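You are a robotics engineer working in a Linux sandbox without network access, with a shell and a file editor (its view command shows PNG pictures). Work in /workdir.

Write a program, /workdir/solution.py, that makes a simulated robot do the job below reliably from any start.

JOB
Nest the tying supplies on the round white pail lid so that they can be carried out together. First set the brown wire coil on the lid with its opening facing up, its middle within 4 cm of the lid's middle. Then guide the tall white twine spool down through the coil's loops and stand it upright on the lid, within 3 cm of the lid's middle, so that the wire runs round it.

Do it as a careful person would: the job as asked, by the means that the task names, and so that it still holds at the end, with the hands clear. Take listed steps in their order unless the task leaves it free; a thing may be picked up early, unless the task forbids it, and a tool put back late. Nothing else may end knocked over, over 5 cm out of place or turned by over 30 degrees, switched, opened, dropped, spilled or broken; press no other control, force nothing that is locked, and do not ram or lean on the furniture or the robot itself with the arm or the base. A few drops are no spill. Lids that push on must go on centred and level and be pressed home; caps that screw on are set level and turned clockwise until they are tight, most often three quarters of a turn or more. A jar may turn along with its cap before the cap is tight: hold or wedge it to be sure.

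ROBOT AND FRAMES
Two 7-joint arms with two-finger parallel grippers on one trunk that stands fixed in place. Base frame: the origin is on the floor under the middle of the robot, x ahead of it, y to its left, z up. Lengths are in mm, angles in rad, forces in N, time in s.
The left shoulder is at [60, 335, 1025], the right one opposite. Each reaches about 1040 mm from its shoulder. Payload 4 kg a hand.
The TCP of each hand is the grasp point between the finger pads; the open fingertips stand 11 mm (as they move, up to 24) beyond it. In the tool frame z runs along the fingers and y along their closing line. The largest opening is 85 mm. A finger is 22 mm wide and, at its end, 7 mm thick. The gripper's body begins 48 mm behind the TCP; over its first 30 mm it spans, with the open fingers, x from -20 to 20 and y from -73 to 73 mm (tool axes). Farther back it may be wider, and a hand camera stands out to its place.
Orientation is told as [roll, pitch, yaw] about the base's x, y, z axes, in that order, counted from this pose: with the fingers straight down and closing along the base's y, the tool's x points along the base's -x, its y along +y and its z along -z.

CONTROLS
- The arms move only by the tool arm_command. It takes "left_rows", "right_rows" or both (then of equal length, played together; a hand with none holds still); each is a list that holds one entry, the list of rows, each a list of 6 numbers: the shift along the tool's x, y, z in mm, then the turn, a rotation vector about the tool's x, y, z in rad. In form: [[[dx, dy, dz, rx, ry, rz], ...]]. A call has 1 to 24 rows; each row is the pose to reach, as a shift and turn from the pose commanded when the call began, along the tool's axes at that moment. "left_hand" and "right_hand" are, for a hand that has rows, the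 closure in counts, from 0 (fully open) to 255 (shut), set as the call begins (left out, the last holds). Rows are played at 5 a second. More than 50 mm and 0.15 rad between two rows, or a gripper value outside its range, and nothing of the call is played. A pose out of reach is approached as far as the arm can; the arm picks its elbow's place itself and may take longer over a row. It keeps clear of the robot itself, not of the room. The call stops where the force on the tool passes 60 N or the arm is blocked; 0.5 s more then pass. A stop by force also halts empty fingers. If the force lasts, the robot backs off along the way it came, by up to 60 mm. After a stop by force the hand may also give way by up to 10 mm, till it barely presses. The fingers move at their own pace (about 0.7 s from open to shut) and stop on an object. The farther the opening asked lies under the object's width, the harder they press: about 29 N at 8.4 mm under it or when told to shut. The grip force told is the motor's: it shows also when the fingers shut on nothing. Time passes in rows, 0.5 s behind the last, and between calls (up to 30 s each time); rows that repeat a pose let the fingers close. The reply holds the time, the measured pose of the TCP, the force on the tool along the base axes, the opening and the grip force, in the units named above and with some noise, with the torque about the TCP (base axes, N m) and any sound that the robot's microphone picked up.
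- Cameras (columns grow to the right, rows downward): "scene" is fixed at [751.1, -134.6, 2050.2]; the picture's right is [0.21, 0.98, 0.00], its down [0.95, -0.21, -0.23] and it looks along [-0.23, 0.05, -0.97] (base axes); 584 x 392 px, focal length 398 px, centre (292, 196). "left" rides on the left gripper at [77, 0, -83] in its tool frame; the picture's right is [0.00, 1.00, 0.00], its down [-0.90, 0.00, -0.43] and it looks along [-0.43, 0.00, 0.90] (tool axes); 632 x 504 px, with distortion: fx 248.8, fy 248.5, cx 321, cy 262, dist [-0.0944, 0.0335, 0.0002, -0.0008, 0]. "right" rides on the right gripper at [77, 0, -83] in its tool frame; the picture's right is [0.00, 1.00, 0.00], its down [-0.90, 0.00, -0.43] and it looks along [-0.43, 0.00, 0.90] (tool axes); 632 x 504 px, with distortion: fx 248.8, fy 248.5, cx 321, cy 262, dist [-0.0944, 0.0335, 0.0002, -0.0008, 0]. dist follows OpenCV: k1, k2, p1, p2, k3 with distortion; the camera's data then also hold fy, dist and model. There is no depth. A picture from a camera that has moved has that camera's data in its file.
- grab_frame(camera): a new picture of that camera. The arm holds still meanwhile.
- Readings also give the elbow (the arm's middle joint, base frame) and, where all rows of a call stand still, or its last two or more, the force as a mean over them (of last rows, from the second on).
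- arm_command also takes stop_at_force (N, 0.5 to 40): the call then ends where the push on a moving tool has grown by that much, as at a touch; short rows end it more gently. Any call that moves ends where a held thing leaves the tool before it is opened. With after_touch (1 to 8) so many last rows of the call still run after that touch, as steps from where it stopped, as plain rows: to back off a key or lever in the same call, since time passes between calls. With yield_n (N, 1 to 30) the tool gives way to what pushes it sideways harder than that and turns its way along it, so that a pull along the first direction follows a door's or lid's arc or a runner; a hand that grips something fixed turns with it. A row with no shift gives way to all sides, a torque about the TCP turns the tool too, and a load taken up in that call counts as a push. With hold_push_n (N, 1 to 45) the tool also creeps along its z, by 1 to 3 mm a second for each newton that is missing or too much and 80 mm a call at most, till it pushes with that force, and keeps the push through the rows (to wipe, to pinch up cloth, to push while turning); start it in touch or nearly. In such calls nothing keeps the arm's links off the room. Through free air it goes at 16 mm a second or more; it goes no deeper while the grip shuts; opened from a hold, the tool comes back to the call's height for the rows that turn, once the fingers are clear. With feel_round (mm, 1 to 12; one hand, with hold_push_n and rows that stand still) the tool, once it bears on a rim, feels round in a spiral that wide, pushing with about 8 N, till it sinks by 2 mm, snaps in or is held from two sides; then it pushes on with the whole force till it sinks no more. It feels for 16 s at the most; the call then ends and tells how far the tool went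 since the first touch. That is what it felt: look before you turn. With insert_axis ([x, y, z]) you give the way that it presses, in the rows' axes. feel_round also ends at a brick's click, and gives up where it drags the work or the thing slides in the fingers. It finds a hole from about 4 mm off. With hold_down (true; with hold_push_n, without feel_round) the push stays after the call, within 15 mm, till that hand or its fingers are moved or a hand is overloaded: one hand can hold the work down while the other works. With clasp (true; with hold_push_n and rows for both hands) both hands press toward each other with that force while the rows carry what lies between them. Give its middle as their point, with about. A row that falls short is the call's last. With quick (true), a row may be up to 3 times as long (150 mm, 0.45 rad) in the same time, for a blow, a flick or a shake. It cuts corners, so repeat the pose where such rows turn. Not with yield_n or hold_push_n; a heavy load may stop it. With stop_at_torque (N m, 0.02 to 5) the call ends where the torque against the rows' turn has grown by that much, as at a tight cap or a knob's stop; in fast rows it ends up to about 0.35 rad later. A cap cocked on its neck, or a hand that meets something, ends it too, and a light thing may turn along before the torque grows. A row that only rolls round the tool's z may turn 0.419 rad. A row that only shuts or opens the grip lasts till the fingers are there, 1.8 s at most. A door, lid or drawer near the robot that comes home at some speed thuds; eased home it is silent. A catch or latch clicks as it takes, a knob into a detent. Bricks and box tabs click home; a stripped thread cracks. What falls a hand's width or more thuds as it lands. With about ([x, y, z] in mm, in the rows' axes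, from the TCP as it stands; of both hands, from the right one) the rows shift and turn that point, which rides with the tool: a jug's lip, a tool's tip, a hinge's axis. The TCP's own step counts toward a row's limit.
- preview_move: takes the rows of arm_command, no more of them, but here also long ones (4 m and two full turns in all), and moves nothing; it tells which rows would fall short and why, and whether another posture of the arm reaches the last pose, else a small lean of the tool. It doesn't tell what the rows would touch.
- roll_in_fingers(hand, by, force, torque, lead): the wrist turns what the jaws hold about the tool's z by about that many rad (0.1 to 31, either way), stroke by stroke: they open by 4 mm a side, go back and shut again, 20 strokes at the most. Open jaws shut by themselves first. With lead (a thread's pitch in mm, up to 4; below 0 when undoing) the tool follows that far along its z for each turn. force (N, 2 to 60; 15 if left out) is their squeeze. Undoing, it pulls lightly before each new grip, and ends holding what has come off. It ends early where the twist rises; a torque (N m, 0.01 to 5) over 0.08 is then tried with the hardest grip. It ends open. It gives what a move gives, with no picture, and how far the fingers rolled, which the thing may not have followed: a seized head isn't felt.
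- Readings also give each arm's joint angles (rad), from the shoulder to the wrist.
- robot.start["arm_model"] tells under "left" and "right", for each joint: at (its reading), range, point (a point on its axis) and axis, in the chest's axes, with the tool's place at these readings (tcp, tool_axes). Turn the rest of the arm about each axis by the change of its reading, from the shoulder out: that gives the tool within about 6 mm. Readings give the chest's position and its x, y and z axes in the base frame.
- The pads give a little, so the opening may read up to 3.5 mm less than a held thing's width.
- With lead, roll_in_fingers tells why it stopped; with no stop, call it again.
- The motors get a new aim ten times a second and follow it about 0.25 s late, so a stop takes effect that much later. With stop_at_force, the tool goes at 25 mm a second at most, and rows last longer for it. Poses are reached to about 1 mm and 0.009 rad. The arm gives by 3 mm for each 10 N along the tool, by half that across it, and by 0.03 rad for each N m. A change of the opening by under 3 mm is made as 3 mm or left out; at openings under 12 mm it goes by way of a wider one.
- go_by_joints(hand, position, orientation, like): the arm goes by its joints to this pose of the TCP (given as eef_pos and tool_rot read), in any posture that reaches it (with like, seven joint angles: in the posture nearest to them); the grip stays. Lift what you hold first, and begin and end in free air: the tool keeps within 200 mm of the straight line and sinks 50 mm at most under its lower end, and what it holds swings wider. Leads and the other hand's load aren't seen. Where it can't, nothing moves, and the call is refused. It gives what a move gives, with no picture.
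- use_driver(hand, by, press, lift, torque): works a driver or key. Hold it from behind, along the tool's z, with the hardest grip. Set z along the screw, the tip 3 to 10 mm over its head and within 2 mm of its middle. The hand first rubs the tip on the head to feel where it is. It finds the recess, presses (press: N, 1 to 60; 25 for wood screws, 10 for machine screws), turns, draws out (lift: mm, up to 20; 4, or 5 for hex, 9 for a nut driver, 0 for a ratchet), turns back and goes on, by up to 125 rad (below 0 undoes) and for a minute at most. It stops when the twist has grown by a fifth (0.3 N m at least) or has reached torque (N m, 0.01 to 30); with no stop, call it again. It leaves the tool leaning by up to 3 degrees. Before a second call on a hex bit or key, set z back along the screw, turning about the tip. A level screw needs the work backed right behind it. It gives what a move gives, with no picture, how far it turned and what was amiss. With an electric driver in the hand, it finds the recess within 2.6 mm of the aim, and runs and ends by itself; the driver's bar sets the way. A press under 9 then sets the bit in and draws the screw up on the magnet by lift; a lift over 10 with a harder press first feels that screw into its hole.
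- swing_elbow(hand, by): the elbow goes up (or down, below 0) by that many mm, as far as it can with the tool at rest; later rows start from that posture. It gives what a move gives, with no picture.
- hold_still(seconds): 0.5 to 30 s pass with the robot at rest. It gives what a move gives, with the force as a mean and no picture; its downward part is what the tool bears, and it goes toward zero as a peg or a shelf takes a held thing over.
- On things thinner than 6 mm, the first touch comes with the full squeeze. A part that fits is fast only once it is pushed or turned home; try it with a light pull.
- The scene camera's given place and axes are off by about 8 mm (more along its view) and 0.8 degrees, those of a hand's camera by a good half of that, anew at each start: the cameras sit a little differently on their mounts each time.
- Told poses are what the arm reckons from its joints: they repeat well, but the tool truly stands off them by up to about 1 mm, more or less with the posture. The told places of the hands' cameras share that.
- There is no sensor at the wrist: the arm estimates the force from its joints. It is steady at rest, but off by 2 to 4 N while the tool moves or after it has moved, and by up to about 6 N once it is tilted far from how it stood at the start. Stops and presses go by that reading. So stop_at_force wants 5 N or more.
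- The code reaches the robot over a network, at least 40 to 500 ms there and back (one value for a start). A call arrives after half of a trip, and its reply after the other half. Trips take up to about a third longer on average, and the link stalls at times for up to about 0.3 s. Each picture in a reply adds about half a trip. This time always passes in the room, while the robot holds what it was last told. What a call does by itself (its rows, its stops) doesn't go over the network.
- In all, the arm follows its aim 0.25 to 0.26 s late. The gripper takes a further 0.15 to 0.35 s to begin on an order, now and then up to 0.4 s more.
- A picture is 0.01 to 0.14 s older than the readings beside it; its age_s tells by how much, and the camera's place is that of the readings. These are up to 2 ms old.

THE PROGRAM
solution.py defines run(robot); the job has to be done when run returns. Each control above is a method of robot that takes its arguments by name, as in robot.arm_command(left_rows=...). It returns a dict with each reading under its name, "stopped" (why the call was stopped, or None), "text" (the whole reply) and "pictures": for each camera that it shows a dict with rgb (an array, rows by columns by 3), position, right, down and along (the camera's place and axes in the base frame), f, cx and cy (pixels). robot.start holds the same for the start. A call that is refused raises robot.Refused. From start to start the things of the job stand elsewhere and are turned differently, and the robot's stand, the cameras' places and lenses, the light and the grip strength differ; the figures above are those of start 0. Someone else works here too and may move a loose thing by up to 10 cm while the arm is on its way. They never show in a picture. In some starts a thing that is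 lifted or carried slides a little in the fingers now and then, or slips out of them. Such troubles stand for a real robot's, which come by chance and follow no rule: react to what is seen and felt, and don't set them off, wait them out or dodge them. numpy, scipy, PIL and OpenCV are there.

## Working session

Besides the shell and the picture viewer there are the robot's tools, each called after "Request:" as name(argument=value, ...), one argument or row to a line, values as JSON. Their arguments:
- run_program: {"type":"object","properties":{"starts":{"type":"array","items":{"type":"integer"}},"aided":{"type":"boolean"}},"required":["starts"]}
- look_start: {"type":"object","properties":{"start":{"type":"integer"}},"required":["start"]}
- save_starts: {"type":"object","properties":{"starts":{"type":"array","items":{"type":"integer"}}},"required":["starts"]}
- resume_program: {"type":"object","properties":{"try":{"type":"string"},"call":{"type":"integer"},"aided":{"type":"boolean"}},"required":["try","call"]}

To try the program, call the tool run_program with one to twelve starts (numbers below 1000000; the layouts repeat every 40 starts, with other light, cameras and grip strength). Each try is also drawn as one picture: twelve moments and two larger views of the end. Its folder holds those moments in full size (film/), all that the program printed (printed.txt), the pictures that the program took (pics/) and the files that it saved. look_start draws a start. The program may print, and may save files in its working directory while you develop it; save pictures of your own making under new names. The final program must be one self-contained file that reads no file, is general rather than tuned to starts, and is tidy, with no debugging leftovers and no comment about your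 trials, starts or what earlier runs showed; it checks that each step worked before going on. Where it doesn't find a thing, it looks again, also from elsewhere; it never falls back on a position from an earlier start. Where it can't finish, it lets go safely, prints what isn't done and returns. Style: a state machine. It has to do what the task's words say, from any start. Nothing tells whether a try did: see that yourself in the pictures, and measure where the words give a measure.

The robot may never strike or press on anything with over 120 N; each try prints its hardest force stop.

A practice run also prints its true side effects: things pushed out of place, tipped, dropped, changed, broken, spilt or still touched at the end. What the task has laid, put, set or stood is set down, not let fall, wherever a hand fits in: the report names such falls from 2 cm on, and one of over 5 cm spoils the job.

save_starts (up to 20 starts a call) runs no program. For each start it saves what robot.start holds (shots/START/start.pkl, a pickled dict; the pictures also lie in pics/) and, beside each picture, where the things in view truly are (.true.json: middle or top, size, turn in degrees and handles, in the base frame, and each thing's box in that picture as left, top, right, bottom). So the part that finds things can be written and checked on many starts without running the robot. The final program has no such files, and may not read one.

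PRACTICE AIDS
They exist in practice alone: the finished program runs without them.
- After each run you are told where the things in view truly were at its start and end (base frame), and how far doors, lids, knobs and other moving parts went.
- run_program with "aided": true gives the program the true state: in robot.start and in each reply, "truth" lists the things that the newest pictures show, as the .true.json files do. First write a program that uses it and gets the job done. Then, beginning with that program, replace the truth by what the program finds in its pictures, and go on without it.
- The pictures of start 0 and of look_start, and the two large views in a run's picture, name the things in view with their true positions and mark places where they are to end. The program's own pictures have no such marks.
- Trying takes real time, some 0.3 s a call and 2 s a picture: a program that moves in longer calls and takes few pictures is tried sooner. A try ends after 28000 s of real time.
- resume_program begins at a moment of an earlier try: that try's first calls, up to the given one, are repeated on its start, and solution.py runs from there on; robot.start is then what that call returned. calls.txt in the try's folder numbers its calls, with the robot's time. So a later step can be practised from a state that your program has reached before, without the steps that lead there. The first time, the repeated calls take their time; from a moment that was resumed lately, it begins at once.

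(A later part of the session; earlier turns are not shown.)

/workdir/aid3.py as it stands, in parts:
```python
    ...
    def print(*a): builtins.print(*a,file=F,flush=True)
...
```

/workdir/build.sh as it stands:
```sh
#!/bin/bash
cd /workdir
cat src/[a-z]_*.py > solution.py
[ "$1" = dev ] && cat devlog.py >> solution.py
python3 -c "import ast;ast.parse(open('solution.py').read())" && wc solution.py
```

```bash
cd /workdir && sed -n 900,1354p solution.py; cat devlog.py
```

```text
        On the way off the lid it goes high enough to clear the spool."""
        start, heading = self.pose[:2], self.pose[5]
        height = self.carry_z if goal[2] == LID_TOP else LID_TOP + SPOOL_HEIGHT + 15
        return [(np.r_[start + part * (goal[:2] - start), height], turn("z", heading + part * swing))
                for part in np.linspace(0, 1, 7)]

    def risk(self, way, obstacles):
        """Grows as the coil swings out towards the back of the bench or comes near an obstacle."""
        outlines = [place + COIL[0] @ axes.transpose(0, 2, 1) for place, axes in way]
        depths = np.array([outline[..., 0].max(1) - place[0] for outline, (place, _) in zip(outlines, way)])
        swung_out = (depths - np.linspace(depths[0], LID_RADIUS, len(way))).max(0)
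        low = obstacles[obstacles[:, 2] < self.carry_z + COIL_HEIGHT, :2]
        gap = np.min([np.linalg.norm(outline[:, :, None, :2] - low, axis=3).min((1, 2), initial=100)
                      for outline in outlines[1:]], 0)
        return (swung_out + np.maximum(depths[-1] - LID_RADIUS, 0)) / 250 + np.maximum(40 - gap, 0) / 50


class Spool(Thing):
    name = "spool"
    match = staticmethod(match_spool)
    skin = np.concatenate([circle(radius, height, 12) for radius, height in SPOOL_PROFILE])
    least_agreement, least_support, confirming_support = 0.55, 47, 34
    closure, last_look = 0, 60.0
    gripped_width, least_width = (77.5, 83.5), 62.0
    carry_z = LID_TOP + COIL_HEIGHT + 38
    swings = np.radians(np.arange(-180, 181, 15))
    legs = [slice(0, 6), slice(6, 7), slice(7, 9)]
    tolerance, wanted_clearance = 22.0, 25.0

    def __init__(self, coil):
        super().__init__()
        self.coil = coil

    @property
    def middle(self):
        return placed(self.pose, SPOOL_HEIGHT / 2 * UP)

    @staticmethod
    def guess(view, area, base=BENCH_Z):
        return guess_spool(view, area, base) + guess_fallen_spool(view, area, base)

    def guess_on(self, view, lid):
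        """White on white gives no hint, so places all round the lid's middle are tried."""
        standing = [np.r_[lid.middle + offset, 0, 0, 0] for offset in box([-24, 0, 24], [-24, 0, 24], [0])]
        leaning_out = [np.r_[lid.middle + 12 * UP, lean[:2], 0] for lean in circle(0.62, 0, 16)]
        return super().guess_on(view, lid) + standing + leaning_out

    def glimpse(self, view, area):
        self.pose = best_fit(view, match_spool, guess_spool(view, area, count=8, spacing=15)).pose

    def settle(self, view, guesses):
        """The best fit: standing, or else fallen over with its top at either end."""
        fits = [self.fit_standing(view, guess) for guess in guesses if lean_of(guess) < FALLEN]
        fallen = [guess for guess in guesses if lean_of(guess) >= FALLEN]
        fallen += [spool_pose(placed(guess, SPOOL_HEIGHT / 2 * UP), -pose_axes(guess)[:, 2])
                   for guess in fallen if lean_of(guess) > 1.2]
        for guess in fallen:
            found = fit(view, match_spool, guess, TUMBLING)
            is_credible = found.agreement > 0.72 and self.can_lie(found.pose)
            fits.append(found._replace(agreement=0.85 * found.agreement * is_credible))
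        return max(fits, key=quality)

    @staticmethod
    def fit_standing(view, guess):
        """A fit at the guess's height. A fair one is not marked down for a small error in the camera's height."""
        found = fit(view, match_spool, np.r_[guess[:3], 0, 0, 0])
        if found.agreement > 0.4:
            floated = fit(view, match_spool, found.pose, FLOATING)
            if floated.agreement > max(found.agreement, 0.85) and abs(floated.pose[2] - found.pose[2]) < 10:
                return floated._replace(pose=found.pose)
        return found

    def can_lie(self, pose):
        """A fallen spool lies flat, unless it is near enough to lean on the coil."""
        return abs(lean_of(pose) - np.pi / 2) < 0.25 or (lean_of(pose) >= FALLEN and apart(pose, self.coil.pose) < 250)

    def see_held(self, view):
        """The fingers centre the spool, and it stays as they took it."""
        return True

    def see_propped(self, view, held_at):
        """Finds its foot on the bench while the fingers hold its top, and takes the lean from these two places."""
        def standing_at(foot):
            return np.r_[foot, lean_towards(unit(held_at - foot))[:2], self.pose[5]]

        view.doubt(self.covers)
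        feet = np.r_[held_at[:2], BENCH_Z] + np.r_[circle(0, 0, 1), circle(30, 3.5, 8), circle(60, 7, 14)]
        found = best_fit(view, match_spool, [standing_at(foot) for foot in feet], TUMBLING)
        return self.accept(found._replace(pose=standing_at(found.pose[:3])), self.confirming_support)

    def grips(self):
        """Slanted grips from all sides, or from above if it has fallen, and their merits.

        Each goes as far down the barrel as the palm allows, since the tapered top gives a poor hold."""
        azimuth, tilt, roll = grid(np.radians(np.arange(-180, 180, 15)), np.radians(np.arange(30, 91, 10)), [0, np.pi])
        axes = leaning(azimuth - self.pose[5], tilt) @ turn("z", roll)
        height = np.max([z - (PALM - radius * np.sin(tilt)) / np.maximum(np.cos(tilt), 0.01)
                         for radius, z in SPOOL_PROFILE], 0).clip(110)
        camera_up, rolled, fingers_up = (pose_axes(self.pose) @ axes)[:, 2].T
        free = (np.abs(rolled) < 0.35) & (camera_up > -0.7) & (fingers_up < -0.3)
        merits = -height / 100 + 0.1 * tilt - 0.3 * np.abs(rolled) + 0.3 * np.minimum(camera_up, 0) - roll / 10
        return Grip(height[free, None] * UP, axes[free]), merits[free]

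    def route(self, goal, swing):
        """Legs that bring it upright, low over the bench to the coil, up beside that and over its rim."""
        start, lean = self.middle[:2], lean_of(self.pose)
        low = max(BENCH_Z + 28, self.pose[2] - SPOOL_RADIUS * np.sin(lean))
        share = np.clip((apart(start, self.coil.pose) - 225) / (apart(start, goal) + 1), 0, 1)
        near = start + share * (goal[:2] - start)
        righting = [(np.r_[start + left * (self.pose[:2] - start), low + SPOOL_RADIUS * np.sin(left * lean)], left)
                    for left in np.linspace(1, 0, 4)]
        high = self.carry_z if min(apart(start, self.coil.pose), apart(goal, self.coil.pose)) < 200 else low
        places = [np.r_[(start + near) / 2, low], np.r_[near, low], np.r_[near, high],
                  np.r_[(near + goal[:2]) / 2, high], np.r_[goal[:2], high]]
        parts = [0, 0.25, 0.5, 0.75, 0.9, 1, 1, 1, 1] if lean >= FALLEN else [0, 0, 0, 0, 0.25, 0.5, 0.7, 0.85, 1]
        return [(place, turn("z", part * swing) @ pose_axes(self.pose * [0, 0, 0, left, left, 1]))
                for (place, left), part in zip(righting + [(place, 0) for place in places], parts)]

    def risk(self, way, obstacles):
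        return 0


# ---- The job

BENCH = (250, 900, -750, 750)
# A searching hand aims no farther ahead than this, which keeps it off the tall things at the back of the bench.
FARTHEST_AIM = 740.0
MOST_ATTEMPTS = 8


class Job:
    """The state machine. Each state does one step, checks it and returns the next state."""

    def __init__(self, robot):
        self.robot = robot
        self.left, self.right = Hand(robot, "left"), Hand(robot, "right")
        self.lid, self.coil = Lid(), Coil()
        self.spool = Spool(self.coil)
        self.lid.covers, self.coil.covers = [self.coil, self.spool], [self.spool]
        self.spool.covers = [self.lid, self.coil]
        self.load, self.worker, self.plan, self.grip = self.coil, self.right, None, None
        self.gripped_opening, self.parking = 0, False
        self.attempts = Counter()
        self.trouble = ""

    def run(self):
        state = self.survey
        while state is not None:
            self.attempts[state.__name__, self.load.name] += 1
            if self.attempts[state.__name__, self.load.name] > MOST_ATTEMPTS:
                state = self.failing(f"step '{state.__name__}' failed too often for the {self.load.name}")
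            try:
                state = state()
            except self.robot.Refused as refusal:
                state = None if state == self.give_up else self.failing(f"the robot refused a move ({refusal})")

    def failing(self, trouble):
        self.trouble = trouble
        return self.give_up

    # Looking

    def other(self, hand):
        return self.right if hand is self.left else self.left

    @property
    def watcher(self):
        return self.other(self.worker)

    def look(self, hand):
        view = hand.look()
        hide_arm(view, self.other(hand))
        return view

    def go_look(self, hand, target, azimuth, tilt, distance):
        """Brings a hand to where its camera sees the target. True if it got there."""
        self.rise(hand)
        return any(hand.is_at(position, rot, slack=5) or hand.travel(position, rot, joints)
                   for position, rot, joints in lookouts(hand, target, azimuth, tilt, distance))

    def take_post(self, hand, aside=0.0):
        """Brings a hand to its own side of the lid, where it watches the lid and is out of the other's way."""
        return self.go_look(hand, self.lid.middle + 60 * UP, (aside - 1.2) * hand.outward, 0.87, 430)

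    def seek(self, thing, lid):
        """Looks for a thing at its last place, from two sides, then all over the bench. True if it was found."""
        last = thing.pose[:2]
        sweep = sorted(zip(*grid([470, 700], np.arange(-600, 601, 240))), key=lambda p: np.linalg.norm(p - last))
        for place, aside in [(last, 0.0), (last, 0.7), *((place, 0.0) for place in sweep)]:
            target = np.array([min(place[0], FARTHEST_AIM), place[1], BENCH_Z + 60])
            hand = self.left if target[1] > (0 if lid is None else lid.pose[1]) else self.right
            bearing = target - hand.kin.shoulder
            if self.go_look(hand, target, np.arctan2(bearing[1], bearing[0]) - aside * hand.outward, 0.6, 350):
                if thing.see(self.look(hand), around(place, 180), lid):
                    return True
        return False

    # Moving

    def rise(self, hand):
        """Brings a hand straight up from between the things, then to travelling height, if it can nearer the trunk."""
        if hand.position[2] < TRAVEL_Z - 110:
            hand.move([eased(hand, np.r_[hand.position[:2], TRAVEL_Z - 100])])
        if hand.position[2] < TRAVEL_Z - 35:
            way = raised(hand, hand.position, hand.rot)[0] - hand.position
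            hand.move([eased(hand, *(hand.position + way * [pull, pull, 1] for pull in (1, 0, -0.6)))])

    def obstacles(self):
        """Points that the working hand must keep clear of: the thing it isn't moving, and the other hand."""
        thing = self.spool if self.load is self.coil else self.coil
        other_hand = self.watcher.position + box([-40, 40], [-85, 0, 85], [45, -80]) @ self.watcher.rot.T
        return np.r_[placed(thing.pose, thing.skin), other_hand]

    @property
    def goal(self):
        """Where the load's foot is to go: the lid's middle, unless it is first to be parked on the bench."""
        return self.load.home if self.parking else self.lid.middle

    def holds_load(self):
        return self.worker.opening > self.load.least_width

    def bring_load(self, stages, step):
        """Moves the load through places and axes. True if it got there and hasn't slid to a narrower hold."""
        arrived = self.worker.move([holding(self.grip, *stage) for stage in stages], step=step)
        return arrived and self.worker.opening > self.gripped_opening - 1.8

    def track_load(self):
        self.load.pose = held_pose(self.grip, self.worker.position, self.worker.rot)

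    def hangs_free(self):
        """False if a load that is carried low has slid down to the bench, as a short dip tells."""
        self.track_load()
        return self.load.pose[2] > BENCH_Z + 35 or self.worker.shift(-15 * UP, step=4, stop_at_force=6)

    def lower(self, depth):
        """Lowers the load until it touches something, by depth at most. True if it touched."""
        hand, end = self.worker, self.worker.position[2] - depth
        for bottom, step in ((end + 35, 10), (end, 4)):
            while hand.position[2] > bottom + 3:
                before = hand.position[2]
                if hand.shift((bottom - before) * UP, step=step, stop_at_force=6):
                    break
                if "force" not in (hand.stopped or ""):
                    return False
                if hand.position[2] < end + 14 or before - hand.position[2] < 3:
                    return True
        return False

    def let_go(self):
        """Opens the fingers and draws them back and up."""
        hand = self.worker
        self.grip = None
        hand.grip(self.load.closure)
        hand.move([eased(hand, backed(hand.position, hand.rot)[0])], step=15)
        self.rise(hand)
        if self.load.closure:
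            hand.grip(0)

    def straighten_spool(self):
        """A spool that has slid down to the bench may have been dragged aslant. This turns it up about its foot."""
        hand, spool = self.worker, self.spool
        for _ in range(2):
            if not spool.see_propped(self.look(self.watcher), hand.position) or lean_of(spool.pose) < 0.13:
                return
            self.grip = grip_on(spool.pose, hand.position, hand.rot)
            upright = holding(self.grip, np.r_[spool.pose[:2], BENCH_Z + 2], turn("z", spool.pose[5]))
            hand.move([upright], step=10, stop_at_force=20)
            self.track_load()

    def release(self, is_set_down):
        """Lets go of the load, and notes where it should now stand."""
        load = self.load
        base = LID_TOP if apart(load.pose, self.lid.pose) < LID_RADIUS else BENCH_Z
        if is_set_down and load is self.spool and base == BENCH_Z and lean_of(load.pose) < FALLEN:
            self.straighten_spool()
        load.pose, load.is_set_down = np.r_[load.pose[:2], base, 0, 0, load.pose[5]], is_set_down
        self.let_go()

    def put_down(self):
        """Stands whatever the fingers still hold on what is beneath it, and lets go."""
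        if self.grip is not None:
            self.worker.grip(255)
            self.track_load()
            touched = self.worker.opening > 2 and self.lower(self.load.pose[2] - BENCH_Z + 8)
            self.release(is_set_down=touched and self.holds_load())

    # States

    def survey(self):
        view = View(self.robot.start["pictures"]["scene"])
        for hand in (self.left, self.right):
            hide_arm(view, hand)
        for thing in (self.lid, self.coil, self.spool):
            thing.glimpse(view, BENCH)
        return self.find_lid

    def find_lid(self):
        hand = self.right if self.coil.pose[1] > self.lid.pose[1] else self.left
        seen = self.take_post(hand) and self.lid.see_again(self.look(hand), None)
        if not seen and not self.seek(self.lid, None):
            return self.failing("the lid was not found")
        return self.find_spool

    def find_spool(self):
        """The spool's place is needed before the coil is moved, to keep the coil and the hand clear of it."""
        if not self.seek(self.spool, self.lid):
            return self.failing("the spool was not found")
        self.parking = apart(self.spool.middle, self.lid.pose) < 170 < apart(self.spool.home, self.lid.pose)
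        self.load = self.spool if self.parking else self.coil
        return self.find_load

    def find_load(self):
        if not self.seek(self.load, self.lid):
            return self.failing(f"the {self.load.name} was not found")
        return self.choose_grip

    def choose_grip(self):
        """Plans the transfer. A fallen spool may have to be parked first, or even to be freed from the coil."""
        nearer = self.left if self.load.pose[1] > self.lid.pose[1] else self.right
        for self.worker in (nearer, self.other(nearer)):
            self.take_post(self.watcher)
            self.plan = make_plan(self.worker, self.load, self.goal, self.obstacles())
            if self.plan is not None:
                return self.approach
        if self.load is self.spool and not self.parking and lean_of(self.spool.pose) >= FALLEN:
            self.parking = True
            return self.choose_grip
        if self.load is self.spool and apart(self.spool.middle, self.coil.pose) < 200:
            self.load, self.parking = self.coil, True
            return self.find_load
        return self.failing(f"neither hand can move the {self.load.name}")

    def approach(self):
        """Brings the open fingers round the load, looking again on the way in."""
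        hand, load = self.worker, self.load
        planned = load.pose

        def grasp_pose():
            return holding(self.plan.grip, load.pose[:3], pose_axes(load.pose))

        self.rise(hand)
        if not hand.travel(*raised(hand, *backed(*grasp_pose())), self.plan.joints):
            return self.find_load
        for distance in (STANDOFF, load.last_look):
            if not hand.move([backed(*grasp_pose(), distance)], step=25):
                return self.back_off
            if not load.see_again(self.look(hand), self.lid):
                return self.back_off
            if apart(load.pose, planned) > 20 or angle_between(pose_axes(load.pose), pose_axes(planned)) > 0.25:
                return self.back_off
        if load.closure or not hand.is_at(*backed(*grasp_pose(), load.last_look), slack=0.25):
            hand.move([backed(*grasp_pose(), load.last_look)], closure=load.closure)
        if not hand.move([grasp_pose()], step=8, stop_at_force=8):
            return self.back_off
        return self.pick_up

    def back_off(self):
        self.load.failed_grips.append(self.plan.grip)
        self.let_go()
        return self.find_load

    def pick_up(self):
        hand, load = self.worker, self.load
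        hand.grip(255)
        if not load.gripped_width[0] < hand.opening < load.gripped_width[1]:
            return self.back_off
        self.grip, self.gripped_opening, load.is_set_down = self.plan.grip, hand.opening, False
        self.track_load()
        return self.carry if self.bring_load(load.route(self.goal, 0)[:1], step=15) else self.recover

    def carry(self):
        hand, load = self.worker, self.load
        self.track_load()
        self.lid.see_again(self.look(self.watcher), None)
        plan = make_plan(hand, load, self.goal, self.obstacles(), self.grip) or self.plan
        way = load.route(self.goal, plan.swing)
        *first_legs, last_leg = (way[leg] for leg in load.legs)
        if not all(self.bring_load(leg, step=22) and self.hangs_free() for leg in first_legs):
            return self.recover
        self.bring_load(last_leg, step=22)
        return self.set_down if self.parking else self.align

    def align(self):
        """Levels the load and centres it over the lid, as the other hand's camera sees both.

        The load now hides part of the lid, so the lid's earlier place holds unless it is seen to have moved."""
        hand, load, earlier = self.worker, self.load, self.lid.pose
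        for may_turn in (True, True, False, False, False, False):
            if not self.holds_load():
                break
            self.track_load()
            view = self.look(self.watcher)
            if not self.lid.see_again(view, None):
                self.take_post(self.watcher, aside=0.5)
                continue
            if apart(self.lid.pose, earlier) < 10:
                self.lid.pose = earlier
            earlier = self.lid.pose
            if load.see_held(view):
                self.grip = grip_on(load.pose, hand.position, hand.rot)
            centred, level = holding(self.grip, np.r_[self.lid.pose[:2], load.carry_z], turn("z", load.pose[5]))
            must_turn = may_turn and lean_of(load.pose) > 0.04
            if apart(centred, hand.position) < 3 and not must_turn:
                return self.set_down
            hand.move([(centred, level if must_turn else hand.rot)], step=15)
        return self.recover

    def set_down(self):
        load = self.load
        self.track_load()
        touched = self.lower(load.pose[2] - self.goal[2] + 8)
        self.track_load()
        if not self.holds_load():
            return self.recover
        if touched and load.pose[2] > self.goal[2] + 55:
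            self.worker.shift((load.carry_z - load.pose[2]) * UP, step=15)
            return self.recover if self.parking else self.align
        self.release(is_set_down=True)
        return self.check

    def recover(self):
        self.put_down()
        return self.check

    def check(self):
        """Looks at the lid with both hands clear of it, and chooses the next step by what stands there."""
        self.take_post(self.worker)
        self.parking = False
        if not self.stands_on_lid(self.coil):
            self.load, self.coil.is_set_down = self.coil, False
            return self.find_spool
        if not self.stands_on_lid(self.spool):
            self.load, self.spool.is_set_down = self.spool, False
            return self.find_load
        print("Done: the coil lies on the lid and the spool stands inside it.")
        return None

    def stands_on_lid(self, load):
        """True if the load was set down, and either hand sees it stand straight near the lid's middle."""
        for hand in (self.watcher, self.worker) if load.is_set_down else ():
            view = self.look(hand)
            if (self.lid.see_again(view, None) and load.see_again(view, self.lid) and lean_of(load.pose) < 0.05
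                    and apart(load.pose, self.lid.pose) < load.tolerance and abs(load.pose[2] - LID_TOP) < 8):
                return True
        return False

    def give_up(self):
        undone = "" if self.coil.is_set_down else "the coil is not on the lid, and "
        print(f"Not done: {undone}the spool does not stand inside the coil; {self.trouble}.")
        self.put_down()
        return None


def run(robot):
    Job(robot).run()


# ---- development logging (not part of the final program)
np.set_printoptions(suppress=True, precision=1, linewidth=200)
_LOG = {}


def _log(*a):
    print(*a, file=_LOG["f"], flush=True)


def _ps(p):
    return "None" if p is None else f"({p[0]:.0f},{p[1]:.0f},{p[2]:.0f} l{np.degrees(lean_of(p)):.0f} h{np.degrees(wrap(p[5])):.0f})"


class _Proxy:
    def __init__(self, robot):
        self._r, self.start, self.Refused, self.n = robot, robot.start, robot.Refused, 0

    def __getattr__(self, name):
        def call(**kw):
            self.n += 1
            try:
                r = getattr(self._r, name)(**kw)
            except self.Refused as e:
                _log(f"    #{self.n} {name} REFUSED", str(e)[:200])
                raise
            side = kw.get("hand") or kw.get("camera") or ("left" if "left_rows" in kw else "right")
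            if name == "grab_frame":
                _LOG["pic"] = r["pictures"][side]
                _LOG["truth"] = {t["name"].split()[-1]: t for t in r.get("truth") or [] if t["name"] in ("wire coil", "pail lid", "twine spool")}
                _log(f"    #{self.n} look {side}", *[f"{k}:{np.array(t['centre'])} y{t['yaw']:.0f} t{t['tilt']}" for k, t in _LOG["truth"].items()])
            else:
                extra = [l[:110] for l in r["text"].split("\n") if not l.startswith(("left_", "right_", "chest", "t:", "stopped")) and "joints allow" not in l]
                _log(f"    #{self.n} {name[:5]} {side} t{r['t']:.0f}", np.array(r[side + "_eef_pos"]), "w", r[side + "_gripper_width"], "F", np.array(r[side + "_ft_force"]),
                     (r["stopped"] or "")[:75], extra or "")
            return r
        return call


def _patch():
    import pickle
    shots = []
    for n in [n for n in vars(Job) if n in _STATES]:
        def w(f):
            def g(self):
                _log(f.__name__.upper(), self.load.name, self.worker.side)
                return f(self)
            g.__name__ = f.__name__
            return g
        setattr(Job, n, w(getattr(Job, n)))
    acc = Thing.accept

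    def accept(self, found, *a):
        ok = acc(self, found, *a)
        _log(f"      see {self.name} {_ps(found.pose)} a{found.agreement:.2f} s{found.support}", "" if ok else "NO")
        return ok
    Thing.accept = accept
    lk = Job.look

    def look(self, hand):
        v = lk(self, hand)
        o = self.other(hand)
        shots.append(dict(n=self.robot.n, cam=hand.side, pic=_LOG["pic"], mount=hand.mount - hand.told_mount, truth=_LOG["truth"], opening=hand.opening,
                          usable=v.usable > .5, tool=(hand.position, hand.rot), other=(o.position, o.rot, o.opening), poses={t.name: t.pose for t in (self.lid, self.coil, self.spool)}))
        pickle.dump(shots, open("tr.pkl", "wb"))
        return v
    Job.look = look
    mp = make_plan

    def plan(arm, load, *a):
        p = mp(arm, load, *a)
        _log("      plan", None if p is None else (p.grip.offset, p.grip.axes[:, 2], round(np.degrees(p.swing)), p.joints))
        return p
    globals()["make_plan"] = plan


_STATES = "survey find_lid find_spool find_load choose_grip approach back_off pick_up carry align set_down recover check give_up".split()


def run(robot):
    _LOG["f"] = open("log.txt", "w")
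    if not _LOG.get("patched"):
        _patch()
        _LOG["patched"] = True
    Job(_Proxy(robot)).run()


_FAULTS = {}
_run = run


def run(robot):
    """dev only: faults made by the harness, keyed by the coil's true x"""
    key = [int(t["centre"][0]) for t in robot.start.get("truth", []) if t["name"] == "wire coil"]
    fault = _FAULTS.get(key[0]) if key else None
    if fault:
        kind, *arg = fault
        done = []
        if kind == "drop":
            name, offset, speed, tip = (*arg, (0, 0, 0))[:4]
            al = Job.align

            def align(self):
                if self.load.name == name and not done:
                    done.append(1)
                    h = self.worker
                    o = np.array(offset, float)
                    v = np.array(speed, float)
                    h.shift((o - 3 * v) * [1, 1, 0])
                    h.shift(o * UP)
                    h.move([(h.position, Rotation.from_rotvec(tip).as_matrix() @ h.rot)])
                    h.command(h.rows([(h.position + v * k, h.rot) for k in range(1, 5)]), 0 if name == "spool" else 100)
                    h.shift(50 * UP)
                    h.grip(255)
                    _log("      FAULT", fault)
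                return al(self)
            Job.align = align
        if kind == "drop" and len(arg) == 5:
            mp = make_plan

            def blocked(arm, load, *a):
                if load.name == "coil" and done:
                    done.append(2)
                return None if done == [1] and load.name == "spool" else mp(arm, load, *a)
            globals()["make_plan"] = blocked
        if kind == "drag":
            ca = Job.carry

            def carry(self):
                if self.load.name == "spool" and not done:
                    done.append(1)
                    h = self.worker
                    h.shift(-27 * UP); h.grip(0); h.shift(27 * UP); h.grip(255)
                    _log("      FAULT", fault)
                return ca(self)
            Job.carry = carry
        if kind == "askew":
            pu = Job.pick_up

            def pick_up(self):
                if self.load.name == "coil" and not done:
                    done.append(1)
                    h = self.worker
                    h.move([(h.position, h.rot @ Rotation.from_rotvec(arg[0]).as_matrix())], step=10)
                    _log("      FAULT", fault)
                return pu(self)
            Job.pick_up = pick_up
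        if kind == "moved":
            cg = Job.choose_grip

            def choose_grip(self):
                for name, when, offset in arg:
                    if self.load.name == when and (name, when) not in done:
                        done.append((name, when))
                        t = getattr(self, name)
                        t.pose = t.pose + np.r_[offset[:2], 0, 0, 0, offset[2]]
                        _log("      FAULT", name, offset)
                return cg(self)
            Job.choose_grip = choose_grip
    _run(robot)
```

```bash
cd /workdir && ./build.sh dev
```

```text
 1515  8515 71435 solution.py
```

Request:
run_program(
  starts=[39],
)

```text
start 39: the program ran to its end; ended at 137 s after 50 calls; force stops 0; side effects: none; picture: runs/033_start39/film.png
truly, at the start (base frame, mm): wire coil middle [557.0, -331.0, 933.0], turned 122.0 degrees; pail lid middle [421.0, 82.0, 872.0], turned 54.0 degrees; twine spool middle [434.0, 426.0, 947.0], turned -100.0 degrees; lye beaker middle [668.0, -11.0, 895.0], turned -83.0 degrees; glass stirring rod middle [562.0, 347.0, 864.0], turned -171.0 degrees; fuel beaker middle [655.0, 189.0, 908.0], turned -83.0 degrees; magnetic stir bar middle [699.0, -98.0, 864.0], turned -93.0 degrees
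truly, at the end (base frame, mm): wire coil middle [421.0, 85.0, 957.0], turned 107.0 degrees; pail lid middle [421.0, 83.0, 872.0], turned 54.0 degrees; twine spool middle [422.0, 79.0, 971.0], turned -121.0 degrees; glass stirring rod middle [562.0, 347.0, 864.0], turned -171.0 degrees; tag roll middle [589.0, 503.0, 885.0], turned -173.0 degrees; fuel beaker middle [655.0, 189.0, 908.0], turned -83.0 degrees
truly, parts that move: burette stopcock turns from 0 (shut) to 90 (open) degrees: -0 at the start, -0 to -0 on the way, -0 at the end; stirrer hotplate heat dial turns from 0 (shut) to 140 (open) degrees: 0 at the start, 0 to 0 on the way, 0 at the end; stirrer hotplate stir switch turns from 0 (shut) to 70 (open) degrees: 0 at the start, 0 to 0 on the way, 0 at the end; flow cup cock turns from 0 (shut) to 90 (open) degrees: -0 at the start, -0 to -0 on the way, -0 at the end; label printer print key slides from 0 (shut) to 5 (open) mm: -0 at the start, -0 to -0 on the way, -0 at the end; acidity meter switch slides from 0 (shut) to 12 (open) mm: -0 at the start, -0 to -0 on the way, -0 at the end; bench scale tare key slides from 0 (shut) to 5 (open) mm: -0 at the start, -0 to -0 on the way, -0 at the end
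Done: the coil lies on the lid and the spool stands inside it.
```

```bash
cd /workdir && cat > solution.py <<'E'
def run(robot):
    s = robot.start
    for k in ("t", "stopped", "left_eef_pos", "left_tool_rot", "left_gripper_width", "left_gripper_force", "left_ft_force"):
        print(k, s.get(k))
    print([l for l in s["text"].split("\n") if not l.startswith(("left_", "right_", "chest"))])
    r = robot.grab_frame(camera="scene")
    for t in r.get("truth", []):
        if t["name"] == "twine spool":
            print(t["centre"], t.get("tilt"))
E
```

```text
(no output)
```

Request:
resume_program(
  try="032_start39",
  call=39,
  aided=true,
)

```text
start 39: the program ran to its end; ended at 103 s after 1 calls; force stops 0; side effects: twine ball is still touched; picture: runs/034_start39/film.png
truly, at the start (base frame, mm): wire coil middle [557.0, -331.0, 933.0], turned 122.0 degrees; pail lid middle [421.0, 82.0, 872.0], turned 54.0 degrees; twine spool middle [434.0, 426.0, 947.0], turned -100.0 degrees; lye beaker middle [668.0, -11.0, 895.0], turned -83.0 degrees; glass stirring rod middle [562.0, 347.0, 864.0], turned -171.0 degrees; fuel beaker middle [655.0, 189.0, 908.0], turned -83.0 degrees; magnetic stir bar middle [699.0, -98.0, 864.0], turned -93.0 degrees
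truly, at the end (base frame, mm): wire coil middle [421.0, 84.0, 957.0], turned 107.0 degrees; pail lid middle [421.0, 82.0, 872.0], turned 54.0 degrees; twine spool middle [430.0, 310.0, 948.0], turned -107.0 degrees; glass stirring rod middle [562.0, 347.0, 864.0], turned -171.0 degrees; fuel beaker middle [655.0, 189.0, 908.0], turned -83.0 degrees; tag roll middle [589.0, 503.0, 885.0], turned -173.0 degrees; catch beaker middle [744.0, 290.0, 908.0], turned -83.0 degrees; oil beaker middle [757.0, 90.0, 908.0], turned -83.0 degrees; acidity meter switch middle [568.0, 680.0, 886.0], slid to -0.0 (shut 0.0, open 12.0); lye beaker middle [668.0, -11.0, 895.0], turned -83.0 degrees; label printer print key middle [828.0, 395.0, 905.0], slid to -0.0 (shut 0.0, open 5.0)
truly, parts that move: burette stopcock turns from 0 (shut) to 90 (open) degrees: -0 at the start, -0 to -0 on the way, -0 at the end; stirrer hotplate heat dial turns from 0 (shut) to 140 (open) degrees: 0 at the start, 0 to 0 on the way, 0 at the end; stirrer hotplate stir switch turns from 0 (shut) to 70 (open) degrees: 0 at the start, 0 to 0 on the way, 0 at the end; flow cup cock turns from 0 (shut) to 90 (open) degrees: -0 at the start, -0 to -0 on the way, -0 at the end; label printer print key slides from 0 (shut) to 5 (open) mm: -0 at the start, -0 to -0 on the way, -0 at the end; acidity meter switch slides from 0 (shut) to 12 (open) mm: -0 at the start, -0 to -0 on the way, -0 at the end; bench scale tare key slides from 0 (shut) to 5 (open) mm: -0 at the start, -0 to -0 on the way, -0 at the end
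t 102.7
stopped None
left_eef_pos [428.5, 307.8, 1021.2]
left_tool_rot [-0.007, 0.527, -2.489]
left_gripper_width 75.2
left_gripper_force 42.5
left_ft_force [-0.6, 3.6, 3.0]
['t: 102.7', "left joints allow a turn about the tool's z of: [4.363, -1.571]"]
[430.0, 310.0, 948.0] 0
```

Request:
resume_program(
  try="032_start39",
  call=58,
  aided=true,
)

```text
start 39: the program ran to its end; ended at 149 s after 1 calls; force stops 0; side effects: twine ball is still touched; picture: runs/035_start39/film.png
truly, at the start (base frame, mm): wire coil middle [557.0, -331.0, 933.0], turned 122.0 degrees; pail lid middle [421.0, 82.0, 872.0], turned 54.0 degrees; twine spool middle [434.0, 426.0, 947.0], turned -100.0 degrees; lye beaker middle [668.0, -11.0, 895.0], turned -83.0 degrees; glass stirring rod middle [562.0, 347.0, 864.0], turned -171.0 degrees; fuel beaker middle [655.0, 189.0, 908.0], turned -83.0 degrees; magnetic stir bar middle [699.0, -98.0, 864.0], turned -93.0 degrees
truly, at the end (base frame, mm): wire coil middle [421.0, 84.0, 957.0], turned 107.0 degrees; pail lid middle [421.0, 82.0, 872.0], turned 54.0 degrees; twine spool middle [430.0, 308.0, 975.0], turned -107.0 degrees; glass stirring rod middle [562.0, 347.0, 864.0], turned -171.0 degrees; fuel beaker middle [655.0, 189.0, 908.0], turned -83.0 degrees; tag roll middle [589.0, 503.0, 885.0], turned -173.0 degrees; catch beaker middle [744.0, 290.0, 908.0], turned -83.0 degrees; oil beaker middle [757.0, 90.0, 908.0], turned -83.0 degrees; lye beaker middle [668.0, -11.0, 895.0], turned -83.0 degrees; acidity meter switch middle [568.0, 680.0, 886.0], slid to -0.0 (shut 0.0, open 12.0); label printer print key middle [828.0, 395.0, 905.0], slid to -0.0 (shut 0.0, open 5.0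)
truly, parts that move: acidity meter switch slides from 0 (shut) to 12 (open) mm: -0 at the start, -0 to -0 on the way, -0 at the end; label printer print key slides from 0 (shut) to 5 (open) mm: -0 at the start, -0 to -0 on the way, -0 at the end
t 149.1
stopped None
left_eef_pos [429.8, 307.8, 1020.1]
left_tool_rot [-0.002, 0.517, 1.834]
left_gripper_width 79.6
left_gripper_force 43.1
left_ft_force [0.1, -0.9, -2.2]
['t: 149.1', "left joints allow a turn about the tool's z of: [1.222, -5.061]"]
[430.0, 308.0, 975.0] 0
```

Request:
resume_program(
  try="032_start39",
  call=81,
  aided=true,
)

```text
start 39: the program ran to its end; ended at 193 s after 1 calls; force stops 0; side effects: twine ball is still touched; picture: runs/036_start39/film.png
truly, at the start (base frame, mm): wire coil middle [557.0, -331.0, 933.0], turned 122.0 degrees; pail lid middle [421.0, 82.0, 872.0], turned 54.0 degrees; twine spool middle [434.0, 426.0, 947.0], turned -100.0 degrees; lye beaker middle [668.0, -11.0, 895.0], turned -83.0 degrees; glass stirring rod middle [562.0, 347.0, 864.0], turned -171.0 degrees; fuel beaker middle [655.0, 189.0, 908.0], turned -83.0 degrees; magnetic stir bar middle [699.0, -98.0, 864.0], turned -93.0 degrees
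truly, at the end (base frame, mm): wire coil middle [421.0, 84.0, 957.0], turned 107.0 degrees; pail lid middle [421.0, 82.0, 872.0], turned 54.0 degrees; twine spool middle [428.0, 305.0, 1156.0], turned -107.0 degrees; glass stirring rod middle [562.0, 347.0, 864.0], turned -171.0 degrees; fuel beaker middle [655.0, 189.0, 908.0], turned -83.0 degrees; tag roll middle [589.0, 503.0, 885.0], turned -173.0 degrees; catch beaker middle [744.0, 290.0, 908.0], turned -83.0 degrees
truly, parts that move: label printer print key slides from 0 (shut) to 5 (open) mm: -0 at the start, -0 to -0 on the way, -0 at the end
t 192.3
stopped None
left_eef_pos [427.2, 305.7, 1201.8]
left_tool_rot [-0.007, 0.518, 1.831]
left_gripper_width 79.6
left_gripper_force 43.1
left_ft_force [0.6, -1.6, -1.3]
['t: 192.3', "left joints allow a turn about the tool's z of: [1.396, -4.712]"]
[428.0, 304.0, 1156.0] 1
```

```bash
cd /workdir && cp final_v5.py solution.py && cmp solution.py runs/032_start39/solution.py && echo restored
```

```text
restored
```

```bash
cd /workdir; ls runs/032_start39/pics | grep png; ls runs/032_start39/film; cat mont.py
```

```text
000_left.png
000_right.png
000_scene.png
003_left.png
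006_left.png
009_right.png
015_right.png
017_right.png
024_left.png
027_left.png
037_left.png
040_left.png
044_left.png
046_left.png
051_right.png
056_right.png
062_right.png
063_right.png
064_left.png
067_left.png
071_left.png
073_left.png
080_right.png
085_right.png
086_right.png
087_left.png
090_left.png
094_left.png
096_left.png
101_right.png
110_right.png
112_left.png
116_left.png
119_left.png
123_right.png
129_right.png
137_right.png
138_right.png
00_0s.png
01_23s.png
02_42s.png
03_60s.png
04_84s.png
05_103s.png
06_122s.png
07_148s.png
08_176s.png
09_207s.png
10_231s.png
11_260s.png
import sys
from PIL import Image
out=sys.argv[1]; cols=int(sys.argv[2]); sc=float(sys.argv[3]); fs=sys.argv[4:]
ims=[Image.open(f).convert('RGB') for f in fs]
w=int(max(i.width for i in ims)*sc);h=int(max(i.height for i in ims)*sc)
M=Image.new('RGB',(w*cols,h*((len(ims)+cols-1)//cols)))
for k,i in enumerate(ims):
    M.paste(i.resize((int(i.width*sc),int(i.height*sc)),Image.LANCZOS),((k%cols)*w,(k//cols)*h))
M.save(out)
```

```bash
cd /workdir && p=runs/032_start39/pics; python3 mont.py m3.png 3 0.9 $p/051_right.png $p/056_right.png $p/080_right.png $p/101_right.png $p/110_right.png $p/137_right.png
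```

```text
(no output)
```

View /workdir/m3.png

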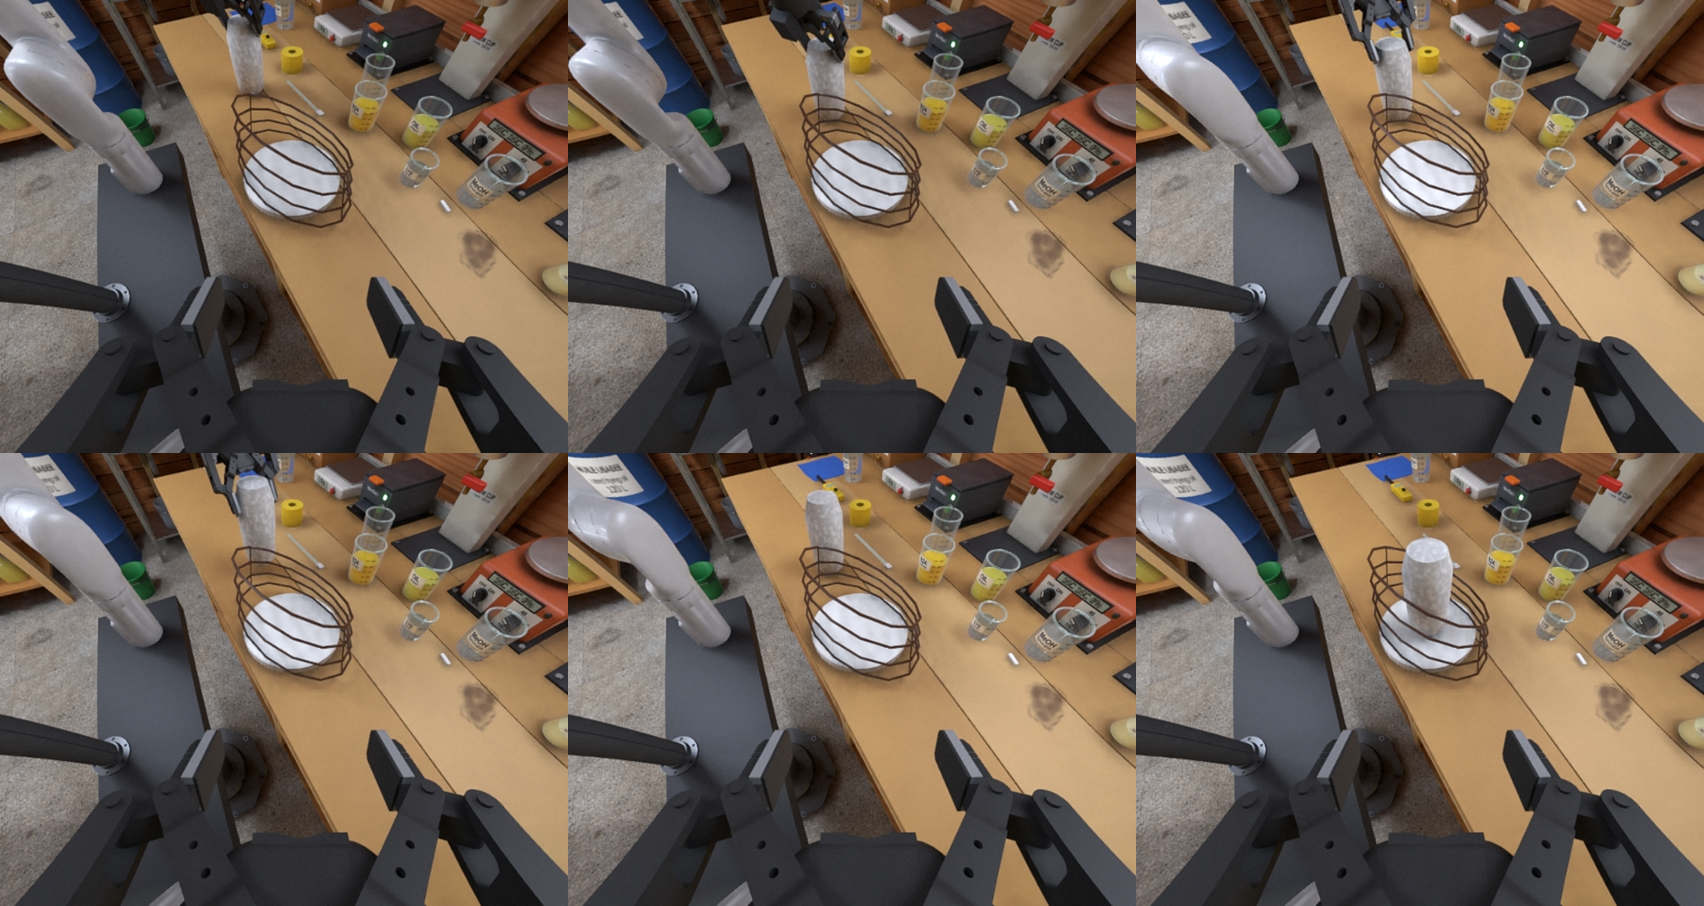

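```bash
cd /workdir && cmp solution.py final_v5.py && ls runs | sed 's/.*start//' | sort -n | uniq | tail -5
```

```text
144
171
176
178
227
```

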